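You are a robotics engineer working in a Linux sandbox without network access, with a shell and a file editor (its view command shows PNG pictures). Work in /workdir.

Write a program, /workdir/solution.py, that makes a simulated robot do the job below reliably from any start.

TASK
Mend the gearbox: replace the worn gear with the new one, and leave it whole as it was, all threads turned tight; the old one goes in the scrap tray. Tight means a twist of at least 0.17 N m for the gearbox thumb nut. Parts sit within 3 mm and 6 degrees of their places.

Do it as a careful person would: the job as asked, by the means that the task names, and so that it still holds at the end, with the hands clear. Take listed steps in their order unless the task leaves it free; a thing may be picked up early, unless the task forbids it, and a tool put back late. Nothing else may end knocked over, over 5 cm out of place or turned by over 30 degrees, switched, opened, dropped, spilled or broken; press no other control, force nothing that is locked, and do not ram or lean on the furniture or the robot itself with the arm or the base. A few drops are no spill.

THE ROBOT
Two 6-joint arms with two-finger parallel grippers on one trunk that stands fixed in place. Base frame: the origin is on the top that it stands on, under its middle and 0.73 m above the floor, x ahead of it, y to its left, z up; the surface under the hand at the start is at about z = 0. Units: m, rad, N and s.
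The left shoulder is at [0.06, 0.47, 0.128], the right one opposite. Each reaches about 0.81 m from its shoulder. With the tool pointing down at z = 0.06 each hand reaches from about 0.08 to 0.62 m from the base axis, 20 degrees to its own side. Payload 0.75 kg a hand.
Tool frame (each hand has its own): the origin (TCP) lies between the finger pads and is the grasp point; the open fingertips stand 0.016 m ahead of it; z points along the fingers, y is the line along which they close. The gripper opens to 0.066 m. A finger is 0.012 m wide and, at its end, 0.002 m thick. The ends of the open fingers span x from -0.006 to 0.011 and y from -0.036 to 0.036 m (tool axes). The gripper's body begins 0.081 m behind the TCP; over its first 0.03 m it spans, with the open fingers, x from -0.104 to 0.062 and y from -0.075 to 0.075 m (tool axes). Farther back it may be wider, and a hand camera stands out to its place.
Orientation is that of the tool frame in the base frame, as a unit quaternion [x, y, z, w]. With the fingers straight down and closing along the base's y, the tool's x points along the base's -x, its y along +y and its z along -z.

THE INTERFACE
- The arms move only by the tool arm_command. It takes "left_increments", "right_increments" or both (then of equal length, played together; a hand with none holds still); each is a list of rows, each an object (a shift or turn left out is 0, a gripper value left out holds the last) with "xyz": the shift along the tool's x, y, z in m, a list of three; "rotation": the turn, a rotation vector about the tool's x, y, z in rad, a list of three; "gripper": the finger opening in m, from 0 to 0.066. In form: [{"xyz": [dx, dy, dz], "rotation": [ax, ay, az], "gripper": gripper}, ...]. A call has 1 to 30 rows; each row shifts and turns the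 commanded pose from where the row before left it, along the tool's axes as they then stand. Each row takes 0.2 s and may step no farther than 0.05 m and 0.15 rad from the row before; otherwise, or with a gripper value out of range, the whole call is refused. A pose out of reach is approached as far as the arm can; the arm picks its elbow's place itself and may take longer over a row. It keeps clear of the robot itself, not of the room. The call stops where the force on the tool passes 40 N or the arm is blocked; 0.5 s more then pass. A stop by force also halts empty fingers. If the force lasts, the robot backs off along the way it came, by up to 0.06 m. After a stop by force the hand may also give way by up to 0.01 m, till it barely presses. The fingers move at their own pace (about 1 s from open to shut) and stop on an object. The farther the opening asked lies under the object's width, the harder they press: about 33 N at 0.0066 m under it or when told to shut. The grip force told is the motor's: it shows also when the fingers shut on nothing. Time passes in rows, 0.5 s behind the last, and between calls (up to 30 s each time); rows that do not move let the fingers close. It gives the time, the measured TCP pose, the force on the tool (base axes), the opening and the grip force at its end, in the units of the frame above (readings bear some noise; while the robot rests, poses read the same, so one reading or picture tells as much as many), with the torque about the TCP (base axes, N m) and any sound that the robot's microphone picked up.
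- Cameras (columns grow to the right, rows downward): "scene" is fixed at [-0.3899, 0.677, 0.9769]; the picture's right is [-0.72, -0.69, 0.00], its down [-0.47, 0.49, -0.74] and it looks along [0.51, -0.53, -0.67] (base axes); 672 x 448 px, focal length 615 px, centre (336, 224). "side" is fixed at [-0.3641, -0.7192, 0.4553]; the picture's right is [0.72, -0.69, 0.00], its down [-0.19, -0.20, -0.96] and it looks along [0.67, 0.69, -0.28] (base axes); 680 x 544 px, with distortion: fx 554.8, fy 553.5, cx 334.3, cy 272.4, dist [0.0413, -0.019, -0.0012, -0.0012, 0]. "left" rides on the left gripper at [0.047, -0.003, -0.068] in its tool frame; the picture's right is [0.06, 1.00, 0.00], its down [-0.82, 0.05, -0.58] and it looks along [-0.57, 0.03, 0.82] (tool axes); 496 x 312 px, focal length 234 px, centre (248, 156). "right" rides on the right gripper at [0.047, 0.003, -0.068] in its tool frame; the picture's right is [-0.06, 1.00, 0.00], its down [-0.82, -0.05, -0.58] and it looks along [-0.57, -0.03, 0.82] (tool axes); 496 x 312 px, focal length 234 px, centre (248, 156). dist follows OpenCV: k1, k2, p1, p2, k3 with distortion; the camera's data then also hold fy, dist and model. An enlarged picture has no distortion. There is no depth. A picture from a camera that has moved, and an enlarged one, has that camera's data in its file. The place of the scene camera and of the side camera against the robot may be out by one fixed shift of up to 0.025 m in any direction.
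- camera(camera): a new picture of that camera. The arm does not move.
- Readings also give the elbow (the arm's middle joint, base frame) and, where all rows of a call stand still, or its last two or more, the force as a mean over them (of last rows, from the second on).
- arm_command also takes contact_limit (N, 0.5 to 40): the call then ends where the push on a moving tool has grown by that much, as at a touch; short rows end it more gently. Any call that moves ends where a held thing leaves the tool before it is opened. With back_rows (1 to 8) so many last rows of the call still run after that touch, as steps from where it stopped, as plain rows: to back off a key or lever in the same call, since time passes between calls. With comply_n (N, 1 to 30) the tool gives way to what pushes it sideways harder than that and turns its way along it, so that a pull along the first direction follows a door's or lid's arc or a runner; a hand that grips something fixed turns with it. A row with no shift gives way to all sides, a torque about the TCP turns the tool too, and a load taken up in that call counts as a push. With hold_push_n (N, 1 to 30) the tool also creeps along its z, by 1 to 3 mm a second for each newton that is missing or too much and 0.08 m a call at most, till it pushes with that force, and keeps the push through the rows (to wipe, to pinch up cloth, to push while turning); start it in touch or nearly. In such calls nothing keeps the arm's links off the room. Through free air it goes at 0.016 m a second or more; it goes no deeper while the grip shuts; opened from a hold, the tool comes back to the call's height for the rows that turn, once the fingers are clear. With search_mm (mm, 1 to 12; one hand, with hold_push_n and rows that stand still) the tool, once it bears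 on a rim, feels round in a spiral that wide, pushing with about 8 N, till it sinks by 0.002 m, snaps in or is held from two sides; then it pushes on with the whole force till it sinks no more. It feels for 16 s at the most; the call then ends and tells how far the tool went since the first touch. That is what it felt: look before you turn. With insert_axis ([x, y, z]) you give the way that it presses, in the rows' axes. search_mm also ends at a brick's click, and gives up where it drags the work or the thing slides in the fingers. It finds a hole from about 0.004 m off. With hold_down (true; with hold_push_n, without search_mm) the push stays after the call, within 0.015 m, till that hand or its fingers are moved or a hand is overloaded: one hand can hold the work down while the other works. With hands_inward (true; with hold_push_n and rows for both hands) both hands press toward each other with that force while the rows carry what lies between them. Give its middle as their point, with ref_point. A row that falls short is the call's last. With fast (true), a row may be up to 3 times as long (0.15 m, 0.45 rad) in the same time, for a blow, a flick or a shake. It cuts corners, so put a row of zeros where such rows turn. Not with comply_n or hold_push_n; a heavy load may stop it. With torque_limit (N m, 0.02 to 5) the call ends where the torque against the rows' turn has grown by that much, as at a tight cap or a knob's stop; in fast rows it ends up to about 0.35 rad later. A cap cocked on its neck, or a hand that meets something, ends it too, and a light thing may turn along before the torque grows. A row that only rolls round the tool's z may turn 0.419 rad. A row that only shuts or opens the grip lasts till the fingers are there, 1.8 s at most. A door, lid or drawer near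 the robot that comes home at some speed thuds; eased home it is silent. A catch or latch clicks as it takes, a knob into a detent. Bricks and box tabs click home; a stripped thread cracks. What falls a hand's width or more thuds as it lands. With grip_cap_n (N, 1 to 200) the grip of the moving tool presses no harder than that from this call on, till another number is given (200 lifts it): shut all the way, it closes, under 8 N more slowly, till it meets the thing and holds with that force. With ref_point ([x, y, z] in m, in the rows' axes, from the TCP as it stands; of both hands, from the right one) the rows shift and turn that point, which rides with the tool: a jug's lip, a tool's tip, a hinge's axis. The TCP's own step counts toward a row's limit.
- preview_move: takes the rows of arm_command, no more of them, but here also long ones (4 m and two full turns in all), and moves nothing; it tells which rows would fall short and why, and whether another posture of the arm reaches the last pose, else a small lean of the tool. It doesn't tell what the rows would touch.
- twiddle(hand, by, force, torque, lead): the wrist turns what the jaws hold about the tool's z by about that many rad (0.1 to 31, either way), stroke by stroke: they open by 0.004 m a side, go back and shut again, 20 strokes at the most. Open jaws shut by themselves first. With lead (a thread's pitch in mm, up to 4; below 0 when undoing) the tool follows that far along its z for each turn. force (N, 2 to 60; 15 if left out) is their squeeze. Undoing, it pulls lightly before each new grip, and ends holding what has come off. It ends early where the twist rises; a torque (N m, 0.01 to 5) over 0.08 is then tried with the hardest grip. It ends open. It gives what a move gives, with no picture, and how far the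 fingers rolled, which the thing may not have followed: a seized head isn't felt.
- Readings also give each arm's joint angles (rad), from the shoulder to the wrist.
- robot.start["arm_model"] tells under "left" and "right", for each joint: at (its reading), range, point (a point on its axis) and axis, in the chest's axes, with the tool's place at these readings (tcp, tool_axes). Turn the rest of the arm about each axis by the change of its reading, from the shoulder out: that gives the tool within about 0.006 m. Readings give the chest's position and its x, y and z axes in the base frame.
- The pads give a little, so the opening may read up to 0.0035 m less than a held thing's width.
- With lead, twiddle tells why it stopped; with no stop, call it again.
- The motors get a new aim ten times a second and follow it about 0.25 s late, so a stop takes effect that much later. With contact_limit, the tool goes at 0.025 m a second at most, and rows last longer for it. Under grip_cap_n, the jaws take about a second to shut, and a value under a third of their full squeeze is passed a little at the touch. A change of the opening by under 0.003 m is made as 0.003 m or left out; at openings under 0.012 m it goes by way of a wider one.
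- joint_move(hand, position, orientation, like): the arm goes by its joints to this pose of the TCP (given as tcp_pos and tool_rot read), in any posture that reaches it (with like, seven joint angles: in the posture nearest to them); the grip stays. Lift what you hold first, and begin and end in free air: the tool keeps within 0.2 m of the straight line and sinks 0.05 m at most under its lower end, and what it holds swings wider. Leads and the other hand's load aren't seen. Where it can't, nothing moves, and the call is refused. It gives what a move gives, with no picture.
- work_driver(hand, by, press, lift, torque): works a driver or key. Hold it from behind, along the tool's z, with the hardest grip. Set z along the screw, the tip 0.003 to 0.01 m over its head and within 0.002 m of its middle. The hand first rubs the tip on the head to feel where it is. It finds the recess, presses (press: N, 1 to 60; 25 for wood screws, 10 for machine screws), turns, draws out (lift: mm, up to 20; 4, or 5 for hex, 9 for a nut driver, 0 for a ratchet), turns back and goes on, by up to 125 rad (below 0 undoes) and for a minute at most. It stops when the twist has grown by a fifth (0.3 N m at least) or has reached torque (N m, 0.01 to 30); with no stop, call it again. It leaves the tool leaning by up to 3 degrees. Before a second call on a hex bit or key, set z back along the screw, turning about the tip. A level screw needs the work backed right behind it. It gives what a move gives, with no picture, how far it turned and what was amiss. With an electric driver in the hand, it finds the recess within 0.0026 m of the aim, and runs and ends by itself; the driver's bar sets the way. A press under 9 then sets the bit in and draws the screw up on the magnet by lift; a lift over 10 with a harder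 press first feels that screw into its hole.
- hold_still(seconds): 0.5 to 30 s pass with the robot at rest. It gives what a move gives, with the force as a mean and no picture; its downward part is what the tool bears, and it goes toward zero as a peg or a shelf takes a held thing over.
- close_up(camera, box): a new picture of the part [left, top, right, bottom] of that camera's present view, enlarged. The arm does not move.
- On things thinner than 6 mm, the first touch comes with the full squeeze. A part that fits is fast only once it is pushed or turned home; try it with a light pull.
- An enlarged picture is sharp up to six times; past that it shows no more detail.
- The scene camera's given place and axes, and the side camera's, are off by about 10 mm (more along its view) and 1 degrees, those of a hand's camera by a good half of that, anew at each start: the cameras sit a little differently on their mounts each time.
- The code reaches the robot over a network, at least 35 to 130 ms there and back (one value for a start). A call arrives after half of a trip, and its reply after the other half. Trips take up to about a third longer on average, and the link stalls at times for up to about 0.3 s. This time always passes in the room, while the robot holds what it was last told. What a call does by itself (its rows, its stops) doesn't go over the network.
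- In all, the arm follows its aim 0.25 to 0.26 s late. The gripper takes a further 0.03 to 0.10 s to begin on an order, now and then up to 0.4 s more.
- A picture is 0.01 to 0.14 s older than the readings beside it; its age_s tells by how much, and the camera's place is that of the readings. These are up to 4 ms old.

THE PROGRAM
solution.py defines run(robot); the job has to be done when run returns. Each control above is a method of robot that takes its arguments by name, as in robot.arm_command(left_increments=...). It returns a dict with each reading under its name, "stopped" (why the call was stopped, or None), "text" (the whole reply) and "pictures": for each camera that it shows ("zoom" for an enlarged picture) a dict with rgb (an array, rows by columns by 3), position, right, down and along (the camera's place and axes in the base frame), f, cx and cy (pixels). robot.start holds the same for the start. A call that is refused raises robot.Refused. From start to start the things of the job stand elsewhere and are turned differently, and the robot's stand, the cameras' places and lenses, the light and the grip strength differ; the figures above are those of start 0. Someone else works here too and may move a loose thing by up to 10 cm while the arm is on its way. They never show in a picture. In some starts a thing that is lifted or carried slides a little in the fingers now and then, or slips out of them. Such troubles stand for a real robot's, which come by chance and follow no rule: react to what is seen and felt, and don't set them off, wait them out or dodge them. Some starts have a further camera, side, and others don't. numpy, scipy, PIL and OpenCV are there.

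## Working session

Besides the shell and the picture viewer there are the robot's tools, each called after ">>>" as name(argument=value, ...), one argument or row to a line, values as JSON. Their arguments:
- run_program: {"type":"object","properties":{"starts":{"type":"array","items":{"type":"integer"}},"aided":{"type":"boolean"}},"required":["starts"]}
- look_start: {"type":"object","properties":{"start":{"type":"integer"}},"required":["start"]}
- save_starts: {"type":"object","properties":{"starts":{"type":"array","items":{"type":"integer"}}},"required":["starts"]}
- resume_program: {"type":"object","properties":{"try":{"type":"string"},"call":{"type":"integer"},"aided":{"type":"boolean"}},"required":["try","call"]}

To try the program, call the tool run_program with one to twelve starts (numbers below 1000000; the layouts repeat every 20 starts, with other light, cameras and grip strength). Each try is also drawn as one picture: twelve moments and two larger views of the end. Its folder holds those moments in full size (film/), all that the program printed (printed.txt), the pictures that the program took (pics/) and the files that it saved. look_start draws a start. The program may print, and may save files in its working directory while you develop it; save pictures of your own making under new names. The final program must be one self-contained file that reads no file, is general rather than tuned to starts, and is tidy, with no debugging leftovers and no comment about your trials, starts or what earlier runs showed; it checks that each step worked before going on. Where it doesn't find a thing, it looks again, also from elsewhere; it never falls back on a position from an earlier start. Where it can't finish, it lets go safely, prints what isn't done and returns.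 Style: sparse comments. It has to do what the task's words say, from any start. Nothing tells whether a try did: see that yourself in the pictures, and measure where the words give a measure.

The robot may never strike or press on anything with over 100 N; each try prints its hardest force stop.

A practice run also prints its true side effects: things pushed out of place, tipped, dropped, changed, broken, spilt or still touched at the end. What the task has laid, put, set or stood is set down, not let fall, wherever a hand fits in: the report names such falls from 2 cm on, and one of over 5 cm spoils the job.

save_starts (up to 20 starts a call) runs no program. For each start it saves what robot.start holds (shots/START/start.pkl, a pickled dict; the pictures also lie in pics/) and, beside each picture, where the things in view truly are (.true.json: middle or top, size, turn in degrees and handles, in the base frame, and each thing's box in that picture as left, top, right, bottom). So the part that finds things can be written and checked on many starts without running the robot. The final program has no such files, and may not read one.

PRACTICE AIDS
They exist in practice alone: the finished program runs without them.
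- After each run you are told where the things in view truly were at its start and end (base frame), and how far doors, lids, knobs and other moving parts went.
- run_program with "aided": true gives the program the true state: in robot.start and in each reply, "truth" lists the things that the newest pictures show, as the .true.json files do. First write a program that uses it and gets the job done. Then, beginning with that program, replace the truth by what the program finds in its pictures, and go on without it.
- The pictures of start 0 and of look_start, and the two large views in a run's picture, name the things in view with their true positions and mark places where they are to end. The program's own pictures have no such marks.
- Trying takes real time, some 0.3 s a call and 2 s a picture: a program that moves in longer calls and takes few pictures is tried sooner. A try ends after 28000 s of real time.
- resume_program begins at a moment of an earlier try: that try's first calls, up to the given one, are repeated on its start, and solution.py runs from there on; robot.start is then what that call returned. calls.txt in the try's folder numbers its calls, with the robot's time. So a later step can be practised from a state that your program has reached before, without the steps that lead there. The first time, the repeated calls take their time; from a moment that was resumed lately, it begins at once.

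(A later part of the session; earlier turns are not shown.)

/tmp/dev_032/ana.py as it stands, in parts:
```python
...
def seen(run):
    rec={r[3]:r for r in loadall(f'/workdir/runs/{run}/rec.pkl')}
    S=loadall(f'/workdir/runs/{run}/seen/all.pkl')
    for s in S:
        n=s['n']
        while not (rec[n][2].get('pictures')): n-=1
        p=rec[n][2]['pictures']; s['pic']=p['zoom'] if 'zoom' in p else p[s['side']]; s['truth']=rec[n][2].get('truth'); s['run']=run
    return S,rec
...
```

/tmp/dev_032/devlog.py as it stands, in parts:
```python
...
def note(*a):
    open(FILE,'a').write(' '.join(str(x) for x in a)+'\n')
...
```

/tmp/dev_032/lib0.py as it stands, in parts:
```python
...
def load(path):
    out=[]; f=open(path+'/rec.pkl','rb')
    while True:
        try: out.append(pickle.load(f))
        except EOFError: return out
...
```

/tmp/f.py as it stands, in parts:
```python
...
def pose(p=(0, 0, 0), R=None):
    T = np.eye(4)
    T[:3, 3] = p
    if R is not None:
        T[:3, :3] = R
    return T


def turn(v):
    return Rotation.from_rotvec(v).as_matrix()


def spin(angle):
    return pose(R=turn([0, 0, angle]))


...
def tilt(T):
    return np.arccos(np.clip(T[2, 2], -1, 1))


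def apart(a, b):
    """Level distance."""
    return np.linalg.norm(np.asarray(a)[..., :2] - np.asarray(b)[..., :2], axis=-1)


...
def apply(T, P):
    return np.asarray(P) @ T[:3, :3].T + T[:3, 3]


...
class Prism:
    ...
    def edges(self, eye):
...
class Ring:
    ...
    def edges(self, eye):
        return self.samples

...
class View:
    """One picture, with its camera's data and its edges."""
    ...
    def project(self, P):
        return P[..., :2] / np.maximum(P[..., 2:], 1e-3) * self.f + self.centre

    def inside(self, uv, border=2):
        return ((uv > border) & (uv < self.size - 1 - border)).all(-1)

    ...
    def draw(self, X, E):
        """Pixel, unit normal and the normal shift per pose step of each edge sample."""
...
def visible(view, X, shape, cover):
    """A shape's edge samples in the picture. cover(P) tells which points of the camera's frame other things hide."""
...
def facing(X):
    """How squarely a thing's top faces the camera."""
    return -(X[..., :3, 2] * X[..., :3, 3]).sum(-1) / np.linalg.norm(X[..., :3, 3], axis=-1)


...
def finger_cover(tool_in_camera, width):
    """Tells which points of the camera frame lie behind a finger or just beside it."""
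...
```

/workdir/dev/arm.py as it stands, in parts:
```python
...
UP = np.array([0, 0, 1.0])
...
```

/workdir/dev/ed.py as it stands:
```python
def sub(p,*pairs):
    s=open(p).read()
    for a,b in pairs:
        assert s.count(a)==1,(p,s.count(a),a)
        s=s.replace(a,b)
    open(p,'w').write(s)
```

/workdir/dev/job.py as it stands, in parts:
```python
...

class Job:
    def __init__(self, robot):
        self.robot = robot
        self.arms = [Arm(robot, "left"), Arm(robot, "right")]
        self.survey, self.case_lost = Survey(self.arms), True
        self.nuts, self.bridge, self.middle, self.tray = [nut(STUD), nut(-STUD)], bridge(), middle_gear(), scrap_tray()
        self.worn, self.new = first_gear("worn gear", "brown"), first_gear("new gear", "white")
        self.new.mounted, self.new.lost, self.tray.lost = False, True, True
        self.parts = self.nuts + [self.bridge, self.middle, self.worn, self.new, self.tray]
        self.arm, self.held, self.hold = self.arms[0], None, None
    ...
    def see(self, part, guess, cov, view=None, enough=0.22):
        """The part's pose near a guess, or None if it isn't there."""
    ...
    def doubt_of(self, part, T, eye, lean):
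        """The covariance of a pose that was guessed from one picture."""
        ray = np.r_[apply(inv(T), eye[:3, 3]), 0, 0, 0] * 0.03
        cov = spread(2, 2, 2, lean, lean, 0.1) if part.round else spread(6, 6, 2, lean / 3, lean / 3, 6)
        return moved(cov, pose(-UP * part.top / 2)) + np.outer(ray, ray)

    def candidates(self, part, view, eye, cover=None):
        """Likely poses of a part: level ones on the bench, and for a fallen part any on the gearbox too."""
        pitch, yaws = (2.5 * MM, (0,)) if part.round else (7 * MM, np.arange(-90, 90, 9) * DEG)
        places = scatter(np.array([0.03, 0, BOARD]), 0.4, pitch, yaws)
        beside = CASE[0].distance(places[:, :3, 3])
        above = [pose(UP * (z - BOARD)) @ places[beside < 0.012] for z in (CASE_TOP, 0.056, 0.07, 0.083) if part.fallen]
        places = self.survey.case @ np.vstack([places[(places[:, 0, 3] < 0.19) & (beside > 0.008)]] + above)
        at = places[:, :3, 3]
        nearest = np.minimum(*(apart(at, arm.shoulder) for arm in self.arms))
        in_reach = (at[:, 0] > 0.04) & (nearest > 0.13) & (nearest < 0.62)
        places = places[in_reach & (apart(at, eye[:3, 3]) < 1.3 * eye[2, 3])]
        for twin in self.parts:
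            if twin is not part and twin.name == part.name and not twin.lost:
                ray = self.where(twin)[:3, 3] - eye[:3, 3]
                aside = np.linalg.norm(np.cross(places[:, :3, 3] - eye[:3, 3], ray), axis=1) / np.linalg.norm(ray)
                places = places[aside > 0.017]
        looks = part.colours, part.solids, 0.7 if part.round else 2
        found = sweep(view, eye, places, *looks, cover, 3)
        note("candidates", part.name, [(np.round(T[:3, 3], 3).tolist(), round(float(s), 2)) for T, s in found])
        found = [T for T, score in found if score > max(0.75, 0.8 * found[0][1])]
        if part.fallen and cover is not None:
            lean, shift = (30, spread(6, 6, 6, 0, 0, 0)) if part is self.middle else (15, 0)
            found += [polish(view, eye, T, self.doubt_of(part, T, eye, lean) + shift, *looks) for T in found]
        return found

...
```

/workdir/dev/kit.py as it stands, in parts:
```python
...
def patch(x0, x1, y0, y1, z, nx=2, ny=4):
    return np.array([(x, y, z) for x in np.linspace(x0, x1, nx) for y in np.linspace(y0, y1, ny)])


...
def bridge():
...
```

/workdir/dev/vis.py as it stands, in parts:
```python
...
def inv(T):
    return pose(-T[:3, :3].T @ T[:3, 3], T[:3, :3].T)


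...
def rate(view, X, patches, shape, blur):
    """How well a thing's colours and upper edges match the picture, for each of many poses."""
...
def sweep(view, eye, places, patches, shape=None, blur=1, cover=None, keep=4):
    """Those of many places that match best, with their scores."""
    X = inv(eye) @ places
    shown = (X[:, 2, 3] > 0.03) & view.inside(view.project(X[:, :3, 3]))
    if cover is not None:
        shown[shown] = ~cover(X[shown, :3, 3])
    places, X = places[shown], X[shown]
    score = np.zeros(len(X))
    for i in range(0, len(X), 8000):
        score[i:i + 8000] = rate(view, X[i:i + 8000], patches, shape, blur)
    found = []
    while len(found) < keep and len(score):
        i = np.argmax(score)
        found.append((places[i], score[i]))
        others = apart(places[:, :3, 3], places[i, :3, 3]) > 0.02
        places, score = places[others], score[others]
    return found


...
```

View /workdir/view/m.png

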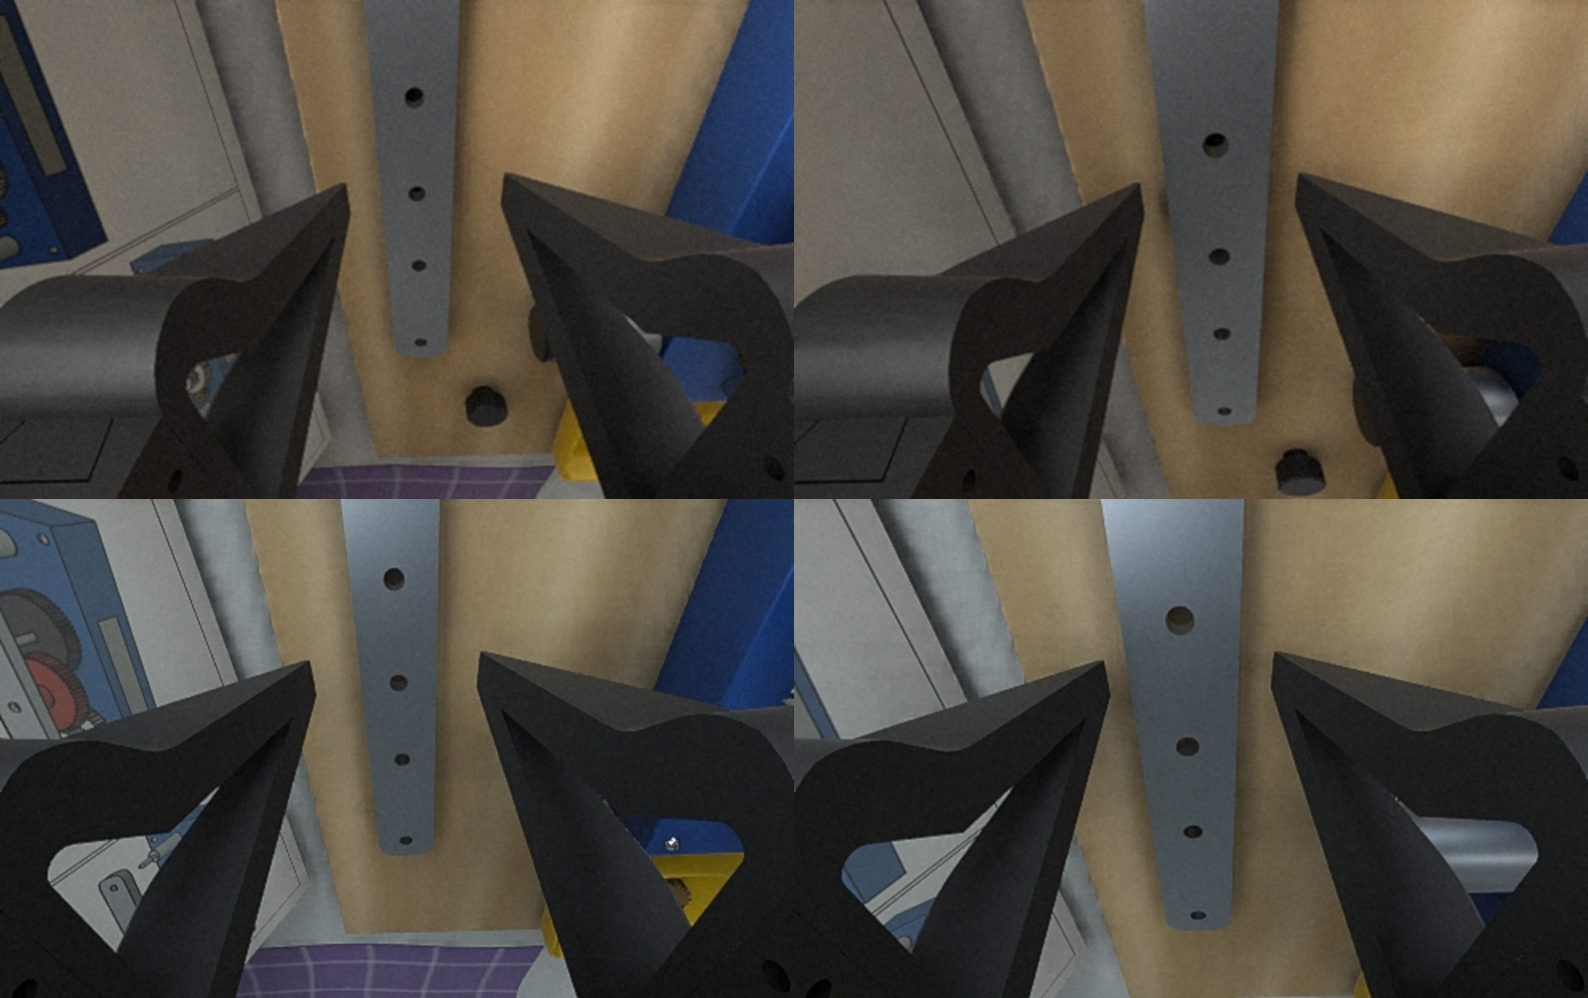

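```bash
cd /workdir; cp -r dev /tmp/dev_037; cat > dev/hunts.py <<'E'
"""Offline: the search for a fallen bridge on recorded lookout pictures."""
import sys,glob,re,time; sys.path.insert(0,'/workdir/dev')
import devlog; devlog.FILE='/tmp/hunts.log'
from ana import *
import job as JM
class FakeArm:
    def __init__(s,rec,real): s.r=rec; s.lens=real.lens; s.shoulder=real.shoulder
    def eye(s): return s.r['eye']
    def cover(s): return finger_cover(s.r['fingers'],s.r['width'])
def collect(runs):
    out=[]
    for run in runs:
        try: S,rec=seen(run)
        except Exception as e: continue
        cps=[]
        for p in glob.glob(f'/workdir/runs/{run}/cp_*.pkl'):
            try: cps.append(pickle.load(open(p,'rb')))
            except Exception: pass
        for s in S:
            hand=s['eye']@s['mount']
            if s['kind']!='look' or abs(hand[2,3]-.18)>.008 or s['truth'] is None: continue
            before=[c for c in cps if c[1]<=s['n']]
            if not before: continue
            job=max(before,key=lambda c:c[1])[0]
            tr=None
            for k in list(range(s['n'],s['n']-12,-1)):
                t=[o for o in (rec.get(k,(0,0,{}))[2].get('truth') or []) if 'bridge' in o['name']]
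                if t: tr=t[0]; break
            if tr is None or (tr['centre'][2]>.07 and job.bridge.mounted and run[:3]!='027'): continue
            s['job']=job; s['true']=tr; out.append(s)
    return out
def prepare(s):
    job=s['job']; job.arm=FakeArm(s,job.arms[s['side']=='right']); job.survey.case=s['case']; job.held=None
    b=job.bridge=job.parts[2]=bridge(); b.mounted,b.lost,b.fallen=False,True,True
    return job,b,View(s['pic'])
def truth_pose(s,sign=1):
    o=s['true']; return pose(o['centre'])@spin((o['yaw']+90)*DEG)@pose(R=turn([0,sign*o['tilt']*DEG,0]))@pose((0,0,-.004))
if __name__=='__main__':
    runs=[p.split('/')[-1] for b in ('027','029','031','035','036','037') for p in sorted(glob.glob('/workdir/runs/%s_*'%b))]
    D=collect(runs); pickle.dump(D,open('/tmp/hunts.pkl','wb')); print(len(D))
    import collections; print(collections.Counter((s['run'],s['true']['tilt']) for s in D))
E
time python3 dev/hunts.py
```

```text
167
Counter({('035_start209', 0): 23, ('035_start211', 0): 18, ('035_start212', 0): 17, ('035_start210', 0): 15, ('035_start214', 0): 14, ('035_start206', 0): 13, ('035_start213', 0): 10, ('035_start216', 0): 10, ('035_start205', 0): 8, ('035_start215', 0): 7, ('037_start238', 90): 7, ('037_start237', 0): 6, ('035_start207', 0): 5, ('029_start175', 0): 2, ('035_start208', 0): 2, ('037_start229', 180): 2, ('031_start188', 170): 1, ('031_start189', 0): 1, ('031_start193', 0): 1, ('036_start218', 180): 1, ('036_start220', 0): 1, ('036_start221', 0): 1, ('036_start222', 0): 1, ('036_start227', 0): 1})
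real	0m15.347s
user	0m6.060s
sys	0m4.539s
```

```bash
cd /workdir; python3 - <<'E'
import sys; sys.path.insert(0,'dev')
from ed import sub
sub('dev/job.py',
("""        places = places[in_reach & (apart(at, eye[:3, 3]) < 1.3 * eye[2, 3])]
""","""        places = places[in_reach & (apart(at, eye[:3, 3]) < 1.3 * eye[2, 3])]
        if part.fallen and part is self.bridge:
            places = np.vstack([places @ rolled(part, a * DEG) for a in (0, -45, 45, -90, 90)])
            places = places[facing(inv(eye) @ places) > 0.3]
"""),
("""class Job:
""",'''def rolled(bar, angle):
    """A bar's pose when it is tipped up on one of its long edges."""
    height = (bar.width * abs(np.sin(angle)) + bar.top * np.cos(angle)) / 2
    return pose(UP * height, turn([0, angle, 0])) @ pose(-UP * bar.top / 2)


class Job:
'''))
E
cat > dev/hunt_eval.py <<'E'
import sys; sys.path.insert(0,'/workdir/dev')
from hunts import *
D=pickle.load(open('/tmp/hunts.pkl','rb'))
part_i,parts=int(sys.argv[1]),int(sys.argv[2]); sel=sys.argv[3:]
out=[]
for i,s in enumerate(D):
    if i%parts!=part_i or (sel and not any(x in s['run'] for x in sel)): continue
    job,b,view=prepare(s); eye=s['eye']; t=time.time(); fits=[]
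    JM.show=lambda j,k,v,fit,X,p,c:fits.append((fit,c))
    C=job.candidates(b,view,eye,job.arm.cover()); t1=time.time()-t
    for T in C: job.see(b,T,job.doubt_of(b,T,eye,10),view,.4)
    Tt=truth_pose(s); P=apply(inv(eye)@Tt,patch(0,0,-.09,.09,.004,1,10)); vis=(view.inside(view.project(P))&~job.cover(b)(P)).mean()
    for T0,(f,c) in zip(C,fits):
        T=eye@f.X; E=visible(view,f.X,b.solids[1:],job.cover(b)); h=0
        if len(E):
            uv,n,J=view.draw(f.X,E); Dd,W=view.candidates(uv,n,2); h=(W*np.exp(-.5*(Dd/.7)**2)).max(1).sum()
        mid=apply(T,UP*.004); e=apply(inv(Tt),mid)-UP*.004
        out.append(dict(i=i,run=s['run'],n=s['n'],share=f.share,hits=f.hits,col=c,holes=h,count=len(E),err=e,tilt=tilt(T)/DEG,ttilt=s['true']['tilt'],facing=facing(f.X),vis=vis,T=T,T0=T0))
        if sel: print(s['run'],s['n'],'vis %.1f'%vis,'t %.1f'%t1,'start tilt %3.0f'%(tilt(T0)/DEG),'share %.2f holes %.0f/%d col %.2f facing %.2f tilt %3.0f'%(f.share,h,len(E),c,facing(f.X),tilt(T)/DEG),np.round(e*1e3),np.round(mid,3))
    if not C: out.append(dict(i=i,run=s['run'],n=s['n'],share=0,hits=0,col=0,holes=0,count=0,err=np.ones(3),tilt=0,ttilt=s['true']['tilt'],facing=0,vis=vis,T=None,T0=None))
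pickle.dump(out,open('/tmp/he_%d.pkl'%part_i,'wb'))
E
time python3 dev/hunt_eval.py 0 1 238 229 188 218
```

```text
031_start188 226 vis 1.0 t 3.5 start tilt   0 share 0.66 holes 32/60 col 1.00 facing 0.93 tilt  12 [-1. -2.  2.] [ 0.291 -0.081  0.03 ]
031_start188 226 vis 1.0 t 3.5 start tilt   0 share 0.47 holes 10/60 col 1.00 facing 0.75 tilt   9 [-4. 33.  5.] [ 0.296 -0.046  0.026]
031_start188 226 vis 1.0 t 3.5 start tilt   0 share 0.47 holes 14/60 col 0.92 facing 0.96 tilt  10 [  0. -37.   8.] [ 0.288 -0.115  0.023]
031_start188 226 vis 1.0 t 3.5 start tilt  12 share 0.67 holes 32/60 col 1.00 facing 0.94 tilt  13 [-2. -1.  2.] [ 0.291 -0.081  0.029]
031_start188 226 vis 1.0 t 3.5 start tilt  13 share 0.68 holes 33/60 col 1.00 facing 0.94 tilt  14 [-2. -2.  2.] [ 0.291 -0.081  0.029]
031_start188 226 vis 1.0 t 3.5 start tilt   8 share 0.64 holes 18/60 col 1.00 facing 0.91 tilt  11 [-2. -2.  3.] [ 0.291 -0.081  0.028]
036_start218 137 vis 1.0 t 2.8 start tilt  45 share 0.59 holes 37/60 col 1.00 facing 0.92 tilt  27 [1. 4. 2.] [ 0.287 -0.156  0.011]
036_start218 137 vis 1.0 t 2.8 start tilt   0 share 0.69 holes 44/60 col 1.00 facing 0.93 tilt   9 [2. 4. 2.] [ 0.286 -0.156  0.011]
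036_start218 137 vis 1.0 t 2.8 start tilt   0 share 0.54 holes 19/60 col 1.00 facing 0.97 tilt  10 [ -0. -29.   8.] [ 0.289 -0.189  0.005]
036_start218 137 vis 1.0 t 2.8 start tilt  29 share 0.66 holes 41/60 col 1.00 facing 0.94 tilt  21 [1. 5. 2.] [ 0.287 -0.155  0.011]
036_start218 137 vis 1.0 t 2.8 start tilt  15 share 0.73 holes 43/60 col 1.00 facing 0.94 tilt  14 [2. 4. 2.] [ 0.286 -0.156  0.011]
036_start218 137 vis 1.0 t 2.8 start tilt  19 share 0.45 holes 17/60 col 1.00 facing 0.99 tilt  20 [ -0. -47.   5.] [ 0.29  -0.207  0.008]
037_start229 158 vis 0.8 t 3.8 start tilt   0 share 0.48 holes 27/44 col 1.00 facing 0.76 tilt   0 [-2.  2. -0.] [ 0.342 -0.074  0.013]
037_start229 158 vis 0.8 t 3.8 start tilt   0 share 0.34 holes 14/48 col 0.76 facing 0.71 tilt   2 [ 1. 35. -5.] [ 0.339 -0.041  0.018]
037_start229 158 vis 0.8 t 3.8 start tilt   2 share 0.48 holes 27/44 col 1.00 facing 0.76 tilt   1 [-2.  2. -1.] [ 0.342 -0.074  0.014]
037_start229 158 vis 0.8 t 3.8 start tilt  14 share 0.47 holes 14/48 col 1.00 facing 0.75 tilt  24 [-32.  60.  45.] [ 0.371 -0.016 -0.032]
037_start229 244 vis 1.0 t 3.3 start tilt   0 share 0.56 holes 22/60 col 1.00 facing 0.58 tilt   1 [-4. -0. -1.] [ 0.373 -0.072  0.014]
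037_start229 244 vis 1.0 t 3.3 start tilt   0 share 0.56 holes 22/60 col 1.00 facing 0.58 tilt   1 [-3. -1. -1.] [ 0.372 -0.073  0.014]
037_start229 244 vis 1.0 t 3.3 start tilt  11 share 0.54 holes 22/60 col 1.00 facing 0.62 tilt   2 [-7.  4.  4.] [ 0.376 -0.068  0.009]
037_start229 244 vis 1.0 t 3.3 start tilt  12 share 0.53 holes 22/60 col 1.00 facing 0.63 tilt   2 [-9.  6.  5.] [ 0.378 -0.066  0.008]
037_start238 243 vis 1.0 t 3.5 start tilt  45 share 0.41 holes 0/60 col 0.90 facing 0.21 tilt  48 [-49.   4. -27.] [ 0.302 -0.15   0.072]
037_start238 243 vis 1.0 t 3.5 start tilt  45 share 0.56 holes 45/60 col 0.93 facing 0.04 tilt  61 [ -3. -14.  -5.] [ 0.325 -0.166  0.026]
037_start238 243 vis 1.0 t 3.5 start tilt  43 share 0.43 holes 0/60 col 0.83 facing 0.20 tilt  49 [-55.   5. -30.] [ 0.298 -0.149  0.078]
037_start238 243 vis 1.0 t 3.5 start tilt  42 share 0.87 holes 55/60 col 1.00 facing 0.02 tilt  60 [1. 8. 6.] [ 0.335 -0.144  0.022]
037_start238 246 vis 0.8 t 3.1 start tilt  90 share 0.29 holes 6/60 col 0.96 facing 0.26 tilt 106 [ 17. 318. -29.] [0.278 0.163 0.006]
037_start238 246 vis 0.8 t 3.1 start tilt  90 share 0.38 holes 13/60 col 0.66 facing 0.38 tilt 100 [ 35. 307. -57.] [ 0.25   0.15  -0.012]
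037_start238 246 vis 0.8 t 3.1 start tilt   0 share 0.27 holes 0/60 col 1.00 facing 0.85 tilt  13 [  1. 348. -19.] [0.286 0.193 0.022]
037_start238 246 vis 0.8 t 3.1 start tilt 102 share 0.31 holes 8/60 col 0.94 facing 0.26 tilt 105 [ 50. 298. -27.] [ 0.282  0.143 -0.027]
037_start238 246 vis 0.8 t 3.1 start tilt 100 share 0.32 holes 5/60 col 0.99 facing 0.17 tilt 110 [ 18. 319. -37.] [0.27  0.163 0.005]
037_start238 246 vis 0.8 t 3.1 start tilt  18 share 0.38 holes 0/60 col 1.00 facing 0.62 tilt  23 [-15. 351.  -0.] [0.304 0.198 0.038]
037_start238 263 vis 0.7 t 2.9 start tilt  90 share 0.32 holes 7/60 col 0.98 facing 0.22 tilt 108 [ 12. 323. -36.] [0.27  0.168 0.011]
037_start238 263 vis 0.7 t 2.9 start tilt  90 share 0.27 holes 10/60 col 0.48 facing 0.38 tilt  98 [ -1. 328. -62.] [0.245 0.171 0.024]
037_start238 263 vis 0.7 t 2.9 start tilt   0 share 0.25 holes 0/60 col 1.00 facing 0.85 tilt  12 [  1. 349. -20.] [0.285 0.195 0.022]
037_start238 263 vis 0.7 t 2.9 start tilt 100 share 0.33 holes 4/60 col 1.00 facing 0.16 tilt 110 [ 13. 322. -11.] [0.296 0.168 0.01 ]
037_start238 263 vis 0.7 t 2.9 start tilt 100 share 0.30 holes 5/60 col 0.95 facing 0.20 tilt 107 [ 37. 308. -26.] [ 0.281  0.154 -0.014]
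037_start238 263 vis 0.7 t 2.9 start tilt  22 share 0.31 holes 0/60 col 1.00 facing 0.74 tilt  22 [ -3. 349.  -7.] [0.298 0.196 0.026]
037_start238 277 vis 0.7 t 2.4 start tilt  90 share 0.34 holes 5/60 col 1.00 facing 0.19 tilt 109 [  3. 329. -40.] [0.266 0.173 0.02 ]
037_start238 277 vis 0.7 t 2.4 start tilt  90 share 0.26 holes 11/60 col 0.51 facing 0.37 tilt  98 [-10. 333. -60.] [0.246 0.176 0.033]
037_start238 277 vis 0.7 t 2.4 start tilt  90 share 0.32 holes 6/60 col 1.00 facing 0.20 tilt 109 [  4. 326. -17.] [0.29  0.172 0.019]
037_start238 277 vis 0.7 t 2.4 start tilt 100 share 0.34 holes 7/60 col 1.00 facing 0.16 tilt 109 [ 28. 313.  -9.] [ 0.298  0.159 -0.005]
037_start238 277 vis 0.7 t 2.4 start tilt 100 share 0.33 holes 8/60 col 1.00 facing 0.17 tilt 110 [  9. 325. -43.] [0.263 0.17  0.014]
037_start238 277 vis 0.7 t 2.4 start tilt  99 share 0.37 holes 7/60 col 1.00 facing 0.18 tilt 109 [ 69. 288.   0.] [ 0.309  0.135 -0.046]
037_start238 291 vis 0.7 t 2.7 start tilt  90 share 0.41 holes 17/60 col 0.64 facing 0.37 tilt  99 [ 38. 305. -34.] [ 0.273  0.15  -0.015]
037_start238 291 vis 0.7 t 2.7 start tilt  90 share 0.31 holes 5/60 col 0.98 facing 0.21 tilt 108 [ 10. 323. -18.] [0.288 0.169 0.013]
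037_start238 291 vis 0.7 t 2.7 start tilt  90 share 0.38 holes 11/60 col 0.62 facing 0.38 tilt  99 [ 36. 308. -65.] [ 0.243  0.151 -0.013]
037_start238 291 vis 0.7 t 2.7 start tilt 101 share 0.29 holes 11/60 col 0.90 facing 0.25 tilt 105 [ 45. 303. -37.] [ 0.271  0.147 -0.022]
037_start238 291 vis 0.7 t 2.7 start tilt  99 share 0.30 holes 8/60 col 0.94 facing 0.23 tilt 105 [ 49. 299.  -5.] [ 0.303  0.146 -0.026]
037_start238 291 vis 0.7 t 2.7 start tilt 101 share 0.32 holes 10/60 col 0.99 facing 0.18 tilt 110 [ 17. 320. -43.] [0.264 0.164 0.006]
037_start238 305 vis 0.7 t 2.4 start tilt  90 share 0.29 holes 6/60 col 0.94 facing 0.26 tilt 106 [ 17. 320. -35.] [0.272 0.164 0.006]
037_start238 305 vis 0.7 t 2.4 start tilt  90 share 0.28 holes 11/60 col 0.48 facing 0.36 tilt  99 [ -5. 330. -64.] [0.243 0.173 0.028]
037_start238 305 vis 0.7 t 2.4 start tilt   0 share 0.26 holes 0/60 col 1.00 facing 0.85 tilt  12 [  2. 348. -20.] [0.285 0.194 0.021]
037_start238 305 vis 0.7 t 2.4 start tilt 100 share 0.30 holes 9/60 col 0.95 facing 0.20 tilt 107 [ 48. 300. -18.] [ 0.29   0.146 -0.025]
037_start238 305 vis 0.7 t 2.4 start tilt 101 share 0.29 holes 12/60 col 0.91 facing 0.25 tilt 105 [ 45. 304. -38.] [ 0.27   0.148 -0.022]
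037_start238 305 vis 0.7 t 2.4 start tilt  18 share 0.33 holes 0/60 col 1.00 facing 0.74 tilt  19 [ -5. 350.  -9.] [0.295 0.196 0.028]
037_start238 307 vis 1.0 t 2.5 start tilt  45 share 0.24 holes 0/60 col 1.00 facing 0.93 tilt  43 [-15. 356. -45.] [0.259 0.2   0.038]
037_start238 307 vis 1.0 t 2.5 start tilt  45 share 0.26 holes 0/60 col 1.00 facing 0.98 tilt  37 [ -7. 354. -73.] [0.232 0.197 0.03 ]
037_start238 307 vis 1.0 t 2.5 start tilt   0 share 0.29 holes 0/60 col 1.00 facing 0.87 tilt  15 [  1. 343.   7.] [0.312 0.19  0.022]
037_start238 307 vis 1.0 t 2.5 start tilt  44 share 0.26 holes 0/60 col 1.00 facing 0.85 tilt  43 [-26. 361. -41.] [0.263 0.205 0.049]
037_start238 307 vis 1.0 t 2.5 start tilt  53 share 0.35 holes 0/60 col 1.00 facing 0.85 tilt  58 [-42. 372. -76.] [0.227 0.213 0.065]
037_start238 307 vis 1.0 t 2.5 start tilt  23 share 0.52 holes 0/60 col 1.00 facing 0.54 tilt  31 [-13. 346.  23.] [0.328 0.195 0.036]
real	0m59.912s
user	1m0.153s
sys	0m2.478s
```

```bash
cd /workdir; python3 - <<'E'
import sys; sys.path.insert(0,'dev')
from ed import sub
sub('dev/job.py',("for a in (0, -45, 45, -90, 90)])","for a in (0, -45, 45)])"),("places) > 0.3]","places) > 0.45]"))
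E
export OMP_NUM_THREADS=1 OPENBLAS_NUM_THREADS=1; (python3 dev/hunt_eval.py 0 2 & python3 dev/hunt_eval.py 1 2; wait); cat > dev/hunt_sum.py <<'E'
import pickle,numpy as np,collections
np.set_printoptions(precision=3,suppress=True,linewidth=200)
R=pickle.load(open('/tmp/he_0.pkl','rb'))+pickle.load(open('/tmp/he_1.pkl','rb'))
ok=[r for r in R if r['share']>.4 and r['col']>.2 and r['facing']>.35 and r['T'][2,3]>-.009]
real=lambda r:np.hypot(r['err'][0],r['err'][2])<.02 and abs(r['err'][1])<.014
slid=lambda r:np.hypot(r['err'][0],r['err'][2])<.03 and not real(r) and abs(r['err'][1])<.15
for name,G in(('real',[r for r in ok if real(r)]),('slid',[r for r in ok if slid(r)]),('ghost',[r for r in ok if not real(r) and not slid(r)])):
    print(name,len(G),'views',len({r['i'] for r in G}),'hole share',np.percentile([r['holes']/max(r['count'],1) for r in G],[0,5,25,50,75,95,100]),'holes',np.percentile([r['holes'] for r in G],[0,5,25,50,75,95,100]))
V=collections.defaultdict(list)
for r in R: V[r['i']].append(r)
for hs,hn in((0,0),(.25,10),(.3,12),(.33,14),(.4,15)):
  for mode in('first','best'):
    c=collections.Counter()
    for i,L in V.items():
        A=[r for r in L if any(r is o for o in ok) and r['holes']>=hs*r['count'] and r['holes']>=hn]
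        r=None if not A else A[0] if mode=='first' else max(A,key=lambda r:r['hits'])
        c[('vis' if L[0]['vis']>.75 else 'part' if L[0]['vis']>.25 else 'hid',None if r is None else 'real' if real(r) else 'slid' if slid(r) else 'ghost')]+=1
    print(hs,hn,mode,sorted(c.items(),key=str))
E
python3 dev/hunt_sum.py
```

```text
Shell command timed out.
Tool interaction exceeded 880.0 seconds.
```

```bash

```

```text
(no output)
```

```bash
cd /workdir; ps aux | grep hunt_eval | head; ls -la /tmp/he_*.pkl /tmp/hunts.pkl; grep -c candidates /tmp/hunts.log; free -m; nproc
```

```text
agent    14006  0.0  0.0   4320  2652 ?        S    22:15   0:00 grep hunt_eval
-rw-r--r-- 1 agent agent     33174 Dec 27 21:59 /tmp/he_0.pkl
-rw-r--r-- 1 agent agent 620997080 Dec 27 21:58 /tmp/hunts.pkl
67
               total        used        free      shared  buff/cache   available
Mem:            3984         305        3760          13          86        3679
Swap:              0           0           0
2
```

```bash
cd /workdir; cat > /tmp/slim.py <<'E'
import sys; sys.path.insert(0,'/workdir/dev')
from hunts import *
D=pickle.load(open('/tmp/hunts.pkl','rb'))
for s in D:
    for a in s['job'].arms: a.lens=None; a.reply=None
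pickle.dump(D,open('/tmp/hunts.pkl','wb'))
E
timeout 200 python3 /tmp/slim.py; ls -la /tmp/hunts.pkl
cat > dev/hunt_sum.py <<'E'
import pickle,numpy as np,collections
np.set_printoptions(precision=3,suppress=True,linewidth=200)
R=pickle.load(open('/tmp/he_0.pkl','rb'))+pickle.load(open('/tmp/he_1.pkl','rb'))
ok=[r for r in R if r['share']>.4 and r['col']>.2 and r['facing']>.35 and r['T'][2,3]>-.009]
real=lambda r:np.hypot(r['err'][0],r['err'][2])<.02 and abs(r['err'][1])<.014
slid=lambda r:np.hypot(r['err'][0],r['err'][2])<.03 and not real(r) and abs(r['err'][1])<.15
for name,G in(('real',[r for r in ok if real(r)]),('slid',[r for r in ok if slid(r)]),('ghost',[r for r in ok if not real(r) and not slid(r)])):
    print(name,len(G),'views',len({r['i'] for r in G}),'hole share',np.percentile([r['holes']/max(r['count'],1) for r in G],[0,5,25,50,75,95,100]),'holes',np.percentile([r['holes'] for r in G],[0,5,25,50,75,95,100]))
V=collections.defaultdict(list)
for r in R: V[r['i']].append(r)
for hs,hn in((0,0),(.25,10),(.3,12),(.33,14),(.4,15)):
  for mode in('first','best'):
    c=collections.Counter()
    for i,L in V.items():
        A=[r for r in L if any(r is o for o in ok) and r['holes']>=hs*r['count'] and r['holes']>=hn]
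        r=None if not A else A[0] if mode=='first' else max(A,key=lambda r:r['hits'])
        c[('vis' if L[0]['vis']>.75 else 'part' if L[0]['vis']>.25 else 'hid',None if r is None else 'real' if real(r) else 'slid' if slid(r) else 'ghost')]+=1
    print(hs,hn,mode,sorted(c.items(),key=str))
E
rm /tmp/hunts.log /tmp/he_*.pkl; export OMP_NUM_THREADS=1 OPENBLAS_NUM_THREADS=1; (/usr/bin/time -v timeout 60 python3 dev/hunt_eval.py 0 20 2>&1 | grep -i "maximum res\|elapsed\|error") || true; grep -c candidates /tmp/hunts.log
```

```text
-rw-r--r-- 1 agent agent 85599502 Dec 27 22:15 /tmp/hunts.pklgrep: /tmp/hunts.log: No such file or directory
```

```bash
cd /workdir; export OMP_NUM_THREADS=1 OPENBLAS_NUM_THREADS=1; time timeout 100 python3 - <<'E'
import sys,resource; sys.argv=['x','0','20']
exec(open('/workdir/dev/hunt_eval.py').read())
print(resource.getrusage(resource.RUSAGE_SELF).ru_maxrss/1e3,'MB')
E
grep -c candidates /tmp/hunts.log
```

```text
566.892 MB
9
real	0m29.647s
user	0m29.510s
sys	0m1.038s
```

```bash
cd /workdir; export OMP_NUM_THREADS=1 OPENBLAS_NUM_THREADS=1; (timeout 500 python3 dev/hunt_eval.py 0 2 & timeout 500 python3 dev/hunt_eval.py 1 2; wait); python3 dev/hunt_sum.py
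```

```text
bash: 14074 Killed                     timeout 500 python3 dev/hunt_eval.py 1 2
Traceback (most recent call last):
  File "/workdir/dev/hunt_sum.py", line 3, in <module>
    R=pickle.load(open('/tmp/he_0.pkl','rb'))+pickle.load(open('/tmp/he_1.pkl','rb'))
                                                          ~~~~^^^^^^^^^^^^^^^^^^^^^^
FileNotFoundError: [Errno 2] No such file or directory: '/tmp/he_1.pkl'
```

```bash
cd /workdir; cat /sys/fs/cgroup/memory.max 2>/dev/null; cat /sys/fs/cgroup/memory.peak 2>/dev/null; python3 - <<'E'
import sys; sys.path.insert(0,'dev')
from ed import sub
sub('dev/vis.py',
("""    X = inv(eye) @ places
    shown = (X[:, 2, 3] > 0.03) & view.inside(view.project(X[:, :3, 3]))
    if cover is not None:
        shown[shown] = ~cover(X[shown, :3, 3])
    places, X = places[shown], X[shown]
    score = np.zeros(len(X))
    for i in range(0, len(X), 8000):
        score[i:i + 8000] = rate(view, X[i:i + 8000], patches, shape, blur)
    found = []
""","""    score = np.full(len(places), np.nan)
    for i in range(0, len(places), 8000):
        X = inv(eye) @ places[i:i + 8000]
        shown = (X[:, 2, 3] > 0.03) & view.inside(view.project(X[:, :3, 3]))
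        if cover is not None:
            shown[shown] = ~cover(X[shown, :3, 3])
        if shown.any():
            score[i + np.flatnonzero(shown)] = rate(view, X[shown], patches, shape, blur)
    found, places, score = [], places[np.isfinite(score)], score[np.isfinite(score)]
"""))
s=open('dev/hunt_eval.py').read()
s=s.replace("    if not C:","    import resource; devlog.note('mem',i,resource.getrusage(resource.RUSAGE_SELF).ru_maxrss//1000)\n    if not C:")
open('dev/hunt_eval.py','w').write(s)
E
rm -f /tmp/hunts.log; export OMP_NUM_THREADS=1 OPENBLAS_NUM_THREADS=1; timeout 450 python3 dev/hunt_eval.py 1 2; grep mem /tmp/hunts.log | awk '{printf "%s:%s ",$2,$3}'; python3 dev/hunt_sum.py
```

```text
1:332 3:358 5:433 7:470 9:497 11:567 13:603 15:644 17:662 19:703 21:744 23:849 25:876 27:904 29:949 31:991 33:1038 35:1079 37:1131 39:1196 41:1221 43:1274 45:1317 47:1332 49:1332 51:1337 53:1359 55:1402 57:1442 59:1481 61:1561 63:1561 65:1623 67:1666 69:1672 71:1699 73:1739 75:1757 77:1792 79:1833 81:1882 83:1884 85:1884 87:1914 89:1996 91:2033 93:2081 95:2131 97:2131 99:2146 101:2166 103:2217 105:2284 107:2327 109:2358 111:2393 113:2434 115:2463 117:2515 119:2550 121:2550 123:2550 125:2550 127:2591 129:2631 131:2683 133:2687 135:2783 137:2783 139:2783 141:2783 143:2789 145:2844 147:2882 149:2915 151:2945 153:2974 155:3023 157:3063 159:3107 161:3147 163:3170 165:3218 real 229 views 81 hole share [0.    0.127 0.493 0.636 0.732 0.807 0.852] holes [ 0.001  6.895 25.99  31.981 39.807 47.626 49.791]
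slid 68 views 34 hole share [0.    0.017 0.159 0.214 0.276 0.506 0.608] holes [ 0.002  1.027  8.557 11.598 15.8   20.574 36.451]
ghost 56 views 26 hole share [0.    0.    0.001 0.002 0.004 0.097 0.956] holes [0.    0.    0.03  0.094 0.206 3.127 4.683]
0 0 first [(('hid', 'ghost'), 5), (('hid', None), 18), (('part', 'ghost'), 8), (('part', 'real'), 17), (('part', 'slid'), 2), (('part', None), 33), (('vis', 'ghost'), 8), (('vis', 'real'), 56), (('vis', 'slid'), 10), (('vis', None), 10)]
0 0 best [(('hid', 'ghost'), 5), (('hid', None), 18), (('part', 'ghost'), 8), (('part', 'real'), 15), (('part', 'slid'), 4), (('part', None), 33), (('vis', 'ghost'), 7), (('vis', 'real'), 63), (('vis', 'slid'), 4), (('vis', None), 10)]
0.25 10 first [(('hid', None), 23), (('part', 'real'), 18), (('part', None), 42), (('vis', 'real'), 57), (('vis', 'slid'), 5), (('vis', None), 22)]
0.25 10 best [(('hid', None), 23), (('part', 'real'), 18), (('part', None), 42), (('vis', 'real'), 60), (('vis', 'slid'), 2), (('vis', None), 22)]
0.3 12 first [(('hid', None), 23), (('part', 'real'), 18), (('part', None), 42), (('vis', 'real'), 59), (('vis', 'slid'), 3), (('vis', None), 22)]
0.3 12 best [(('hid', None), 23), (('part', 'real'), 18), (('part', None), 42), (('vis', 'real'), 60), (('vis', 'slid'), 2), (('vis', None), 22)]
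0.33 14 first [(('hid', None), 23), (('part', 'real'), 18), (('part', None), 42), (('vis', 'real'), 59), (('vis', 'slid'), 3), (('vis', None), 22)]
0.33 14 best [(('hid', None), 23), (('part', 'real'), 18), (('part', None), 42), (('vis', 'real'), 60), (('vis', 'slid'), 2), (('vis', None), 22)]
0.4 15 first [(('hid', None), 23), (('part', 'real'), 18), (('part', None), 42), (('vis', 'real'), 58), (('vis', 'slid'), 2), (('vis', None), 24)]
0.4 15 best [(('hid', None), 23), (('part', 'real'), 18), (('part', None), 42), (('vis', 'real'), 58), (('vis', 'slid'), 2), (('vis', None), 24)]
```

```bash
cd /workdir; sed -i 's/T=T,T0=T0)/T=T,T0=T0.copy())/' dev/hunt_eval.py; cat > /tmp/x.py <<'E'
exec(open('/workdir/dev/hunt_sum.py').read().split('for hs,hn')[0])
import sys; sys.path.insert(0,'/workdir/dev')
from hunts import *
D=pickle.load(open('/tmp/hunts.pkl','rb'))
for i,L in sorted(V.items()):
    A=[r for r in L if any(r is o for o in ok) and r['holes']>=.3*r['count'] and r['holes']>=12]
    s=D[i]; Tt=truth_pose(s); X=inv(s['eye'])@Tt
    if (A and not real(A[0])) or (not A and L[0]['vis']>.75):
        print(i,L[0]['run'],L[0]['n'],'vis %.1f'%L[0]['vis'],'away %.2f'%(apart(Tt[:3,3],s['eye'][:3,3])/s['eye'][2,3]),'facing %.2f'%facing(X),' | '.join('%.2f %d/%d %s'%(r['share'],r['holes'],r['count'],np.round(r['err']*1e3).astype(int)) for r in L if np.linalg.norm(r['err'])<.15))
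E
python3 /tmp/x.py | tail -n +4 | cut -c1-260
```

```text
4 031_start193 221 vis 1.0 away 1.37 facing 0.58 0.31 8/60 [ -7 -36   3] | 0.29 12/60 [ -6 -50   2] | 0.34 12/60 [ 12   7 -22] | 0.37 11/60 [ -1 -13  -5]
12 035_start205 335 vis 1.0 away 1.45 facing 0.55 0.42 3/60 [-3 60  4] | 0.40 9/60 [-3 74  4] | 0.48 7/60 [ 16  12 -21] | 0.43 5/60 [ 11  30 -13]
13 035_start206 205 vis 0.9 away 1.29 facing 0.60 0.39 0/60 [ 18  19 -22] | 0.51 1/58 [ 18   9 -22] | 0.61 24/48 [-24 -23  17] | 0.42 0/60 [ 22  22 -26] | 0.42 0/60 [ 23  23 -27] | 0.59 6/53 [-13  -9   7]
18 035_start206 266 vis 0.8 away 1.57 facing 0.52 
33 035_start209 159 vis 1.0 away 1.42 facing 0.56 0.42 1/60 [  2 -46   1] | 0.78 0/0 [-93  12  -9] | 0.42 5/48 [  2 -75   1] | 0.51 7/60 [ 18  -8 -15] | 0.78 0/0 [-84  38 -24] | 0.40 5/48 [  8 -73  -5]
41 035_start209 417 vis 0.9 away 1.39 facing 0.57 
42 035_start209 467 vis 0.8 away 1.14 facing 0.64 
43 035_start209 469 vis 1.0 away 1.43 facing 0.56 
48 035_start209 482 vis 1.0 away 1.75 facing 0.48 
54 035_start209 538 vis 1.0 away 1.39 facing 0.57 
55 035_start209 635 vis 0.8 away 1.14 facing 0.64 
67 035_start210 331 vis 1.0 away 1.45 facing 0.55 
82 035_start211 405 vis 0.8 away 2.03 facing 0.43 
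86 035_start211 414 vis 0.8 away 1.39 facing 0.57 0.54 14/36 [ 12 -10 -18] | 0.38 1/60 [-116  -64   54] | 0.19 2/33 [-129    3   36] | 0.57 23/48 [ 13  35 -23] | 0.33 1/12 [-128   -2   18] | 0.36 1/12 [-127    1   16]
88 035_start211 418 vis 1.0 away 1.50 facing 0.54 0.31 4/48 [  6 -65  -2] | 0.34 8/48 [  7 -42  -4] | 0.21 4/60 [  7 -87   4] | 0.39 10/48 [  8 -27  -9] | 0.44 6/60 [  8 -19 -10] | 0.22 3/60 [  0 -87  21]
94 035_start212 413 vis 0.9 away 1.48 facing 0.54 
97 035_start212 420 vis 0.9 away 1.83 facing 0.47 
99 035_start212 425 vis 1.0 away 1.53 facing 0.53 
122 035_start214 172 vis 1.0 away 1.82 facing 0.47 
136 035_start215 581 vis 0.9 away 0.83 facing 0.76 0.34 24/60 [ 3 -7  9] | 0.34 24/60 [ 3 -7  8] | 0.49 17/48 [ -2 -29 -12] | 0.42 32/60 [ -2   7 -11] | 0.33 22/60 [  4 -10  11] | 0.54 38/60 [ -1   6 -10]
146 035_start216 543 vis 1.0 away 1.39 facing 0.57 0.62 7/60 [ 10 -11 -14] | 0.40 2/60 [  9  47 -13] | 0.62 10/60 [ 11   3 -16] | 0.56 7/60 [ 12  16 -19]
155 037_start237 237 vis 1.0 away 1.24 facing 0.61 0.72 36/60 [-6 14  9] | 0.64 10/60 [ 17 -17 -23] | 0.63 27/60 [ 15 -18 -21] | 0.69 22/60 [ 18 -23 -24]
160 037_start238 243 vis 1.0 away 0.59 facing -0.44 0.47 5/60 [ 2  4 -5] | 0.40 12/60 [26  3 10] | 0.55 11/60 [6 4 1] | 0.38 14/60 [8 3 0]
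161 037_start238 246 vis 0.8 away 1.99 facing -0.26 
166 037_start238 307 vis 1.0 away 1.96 facing -0.19 
```

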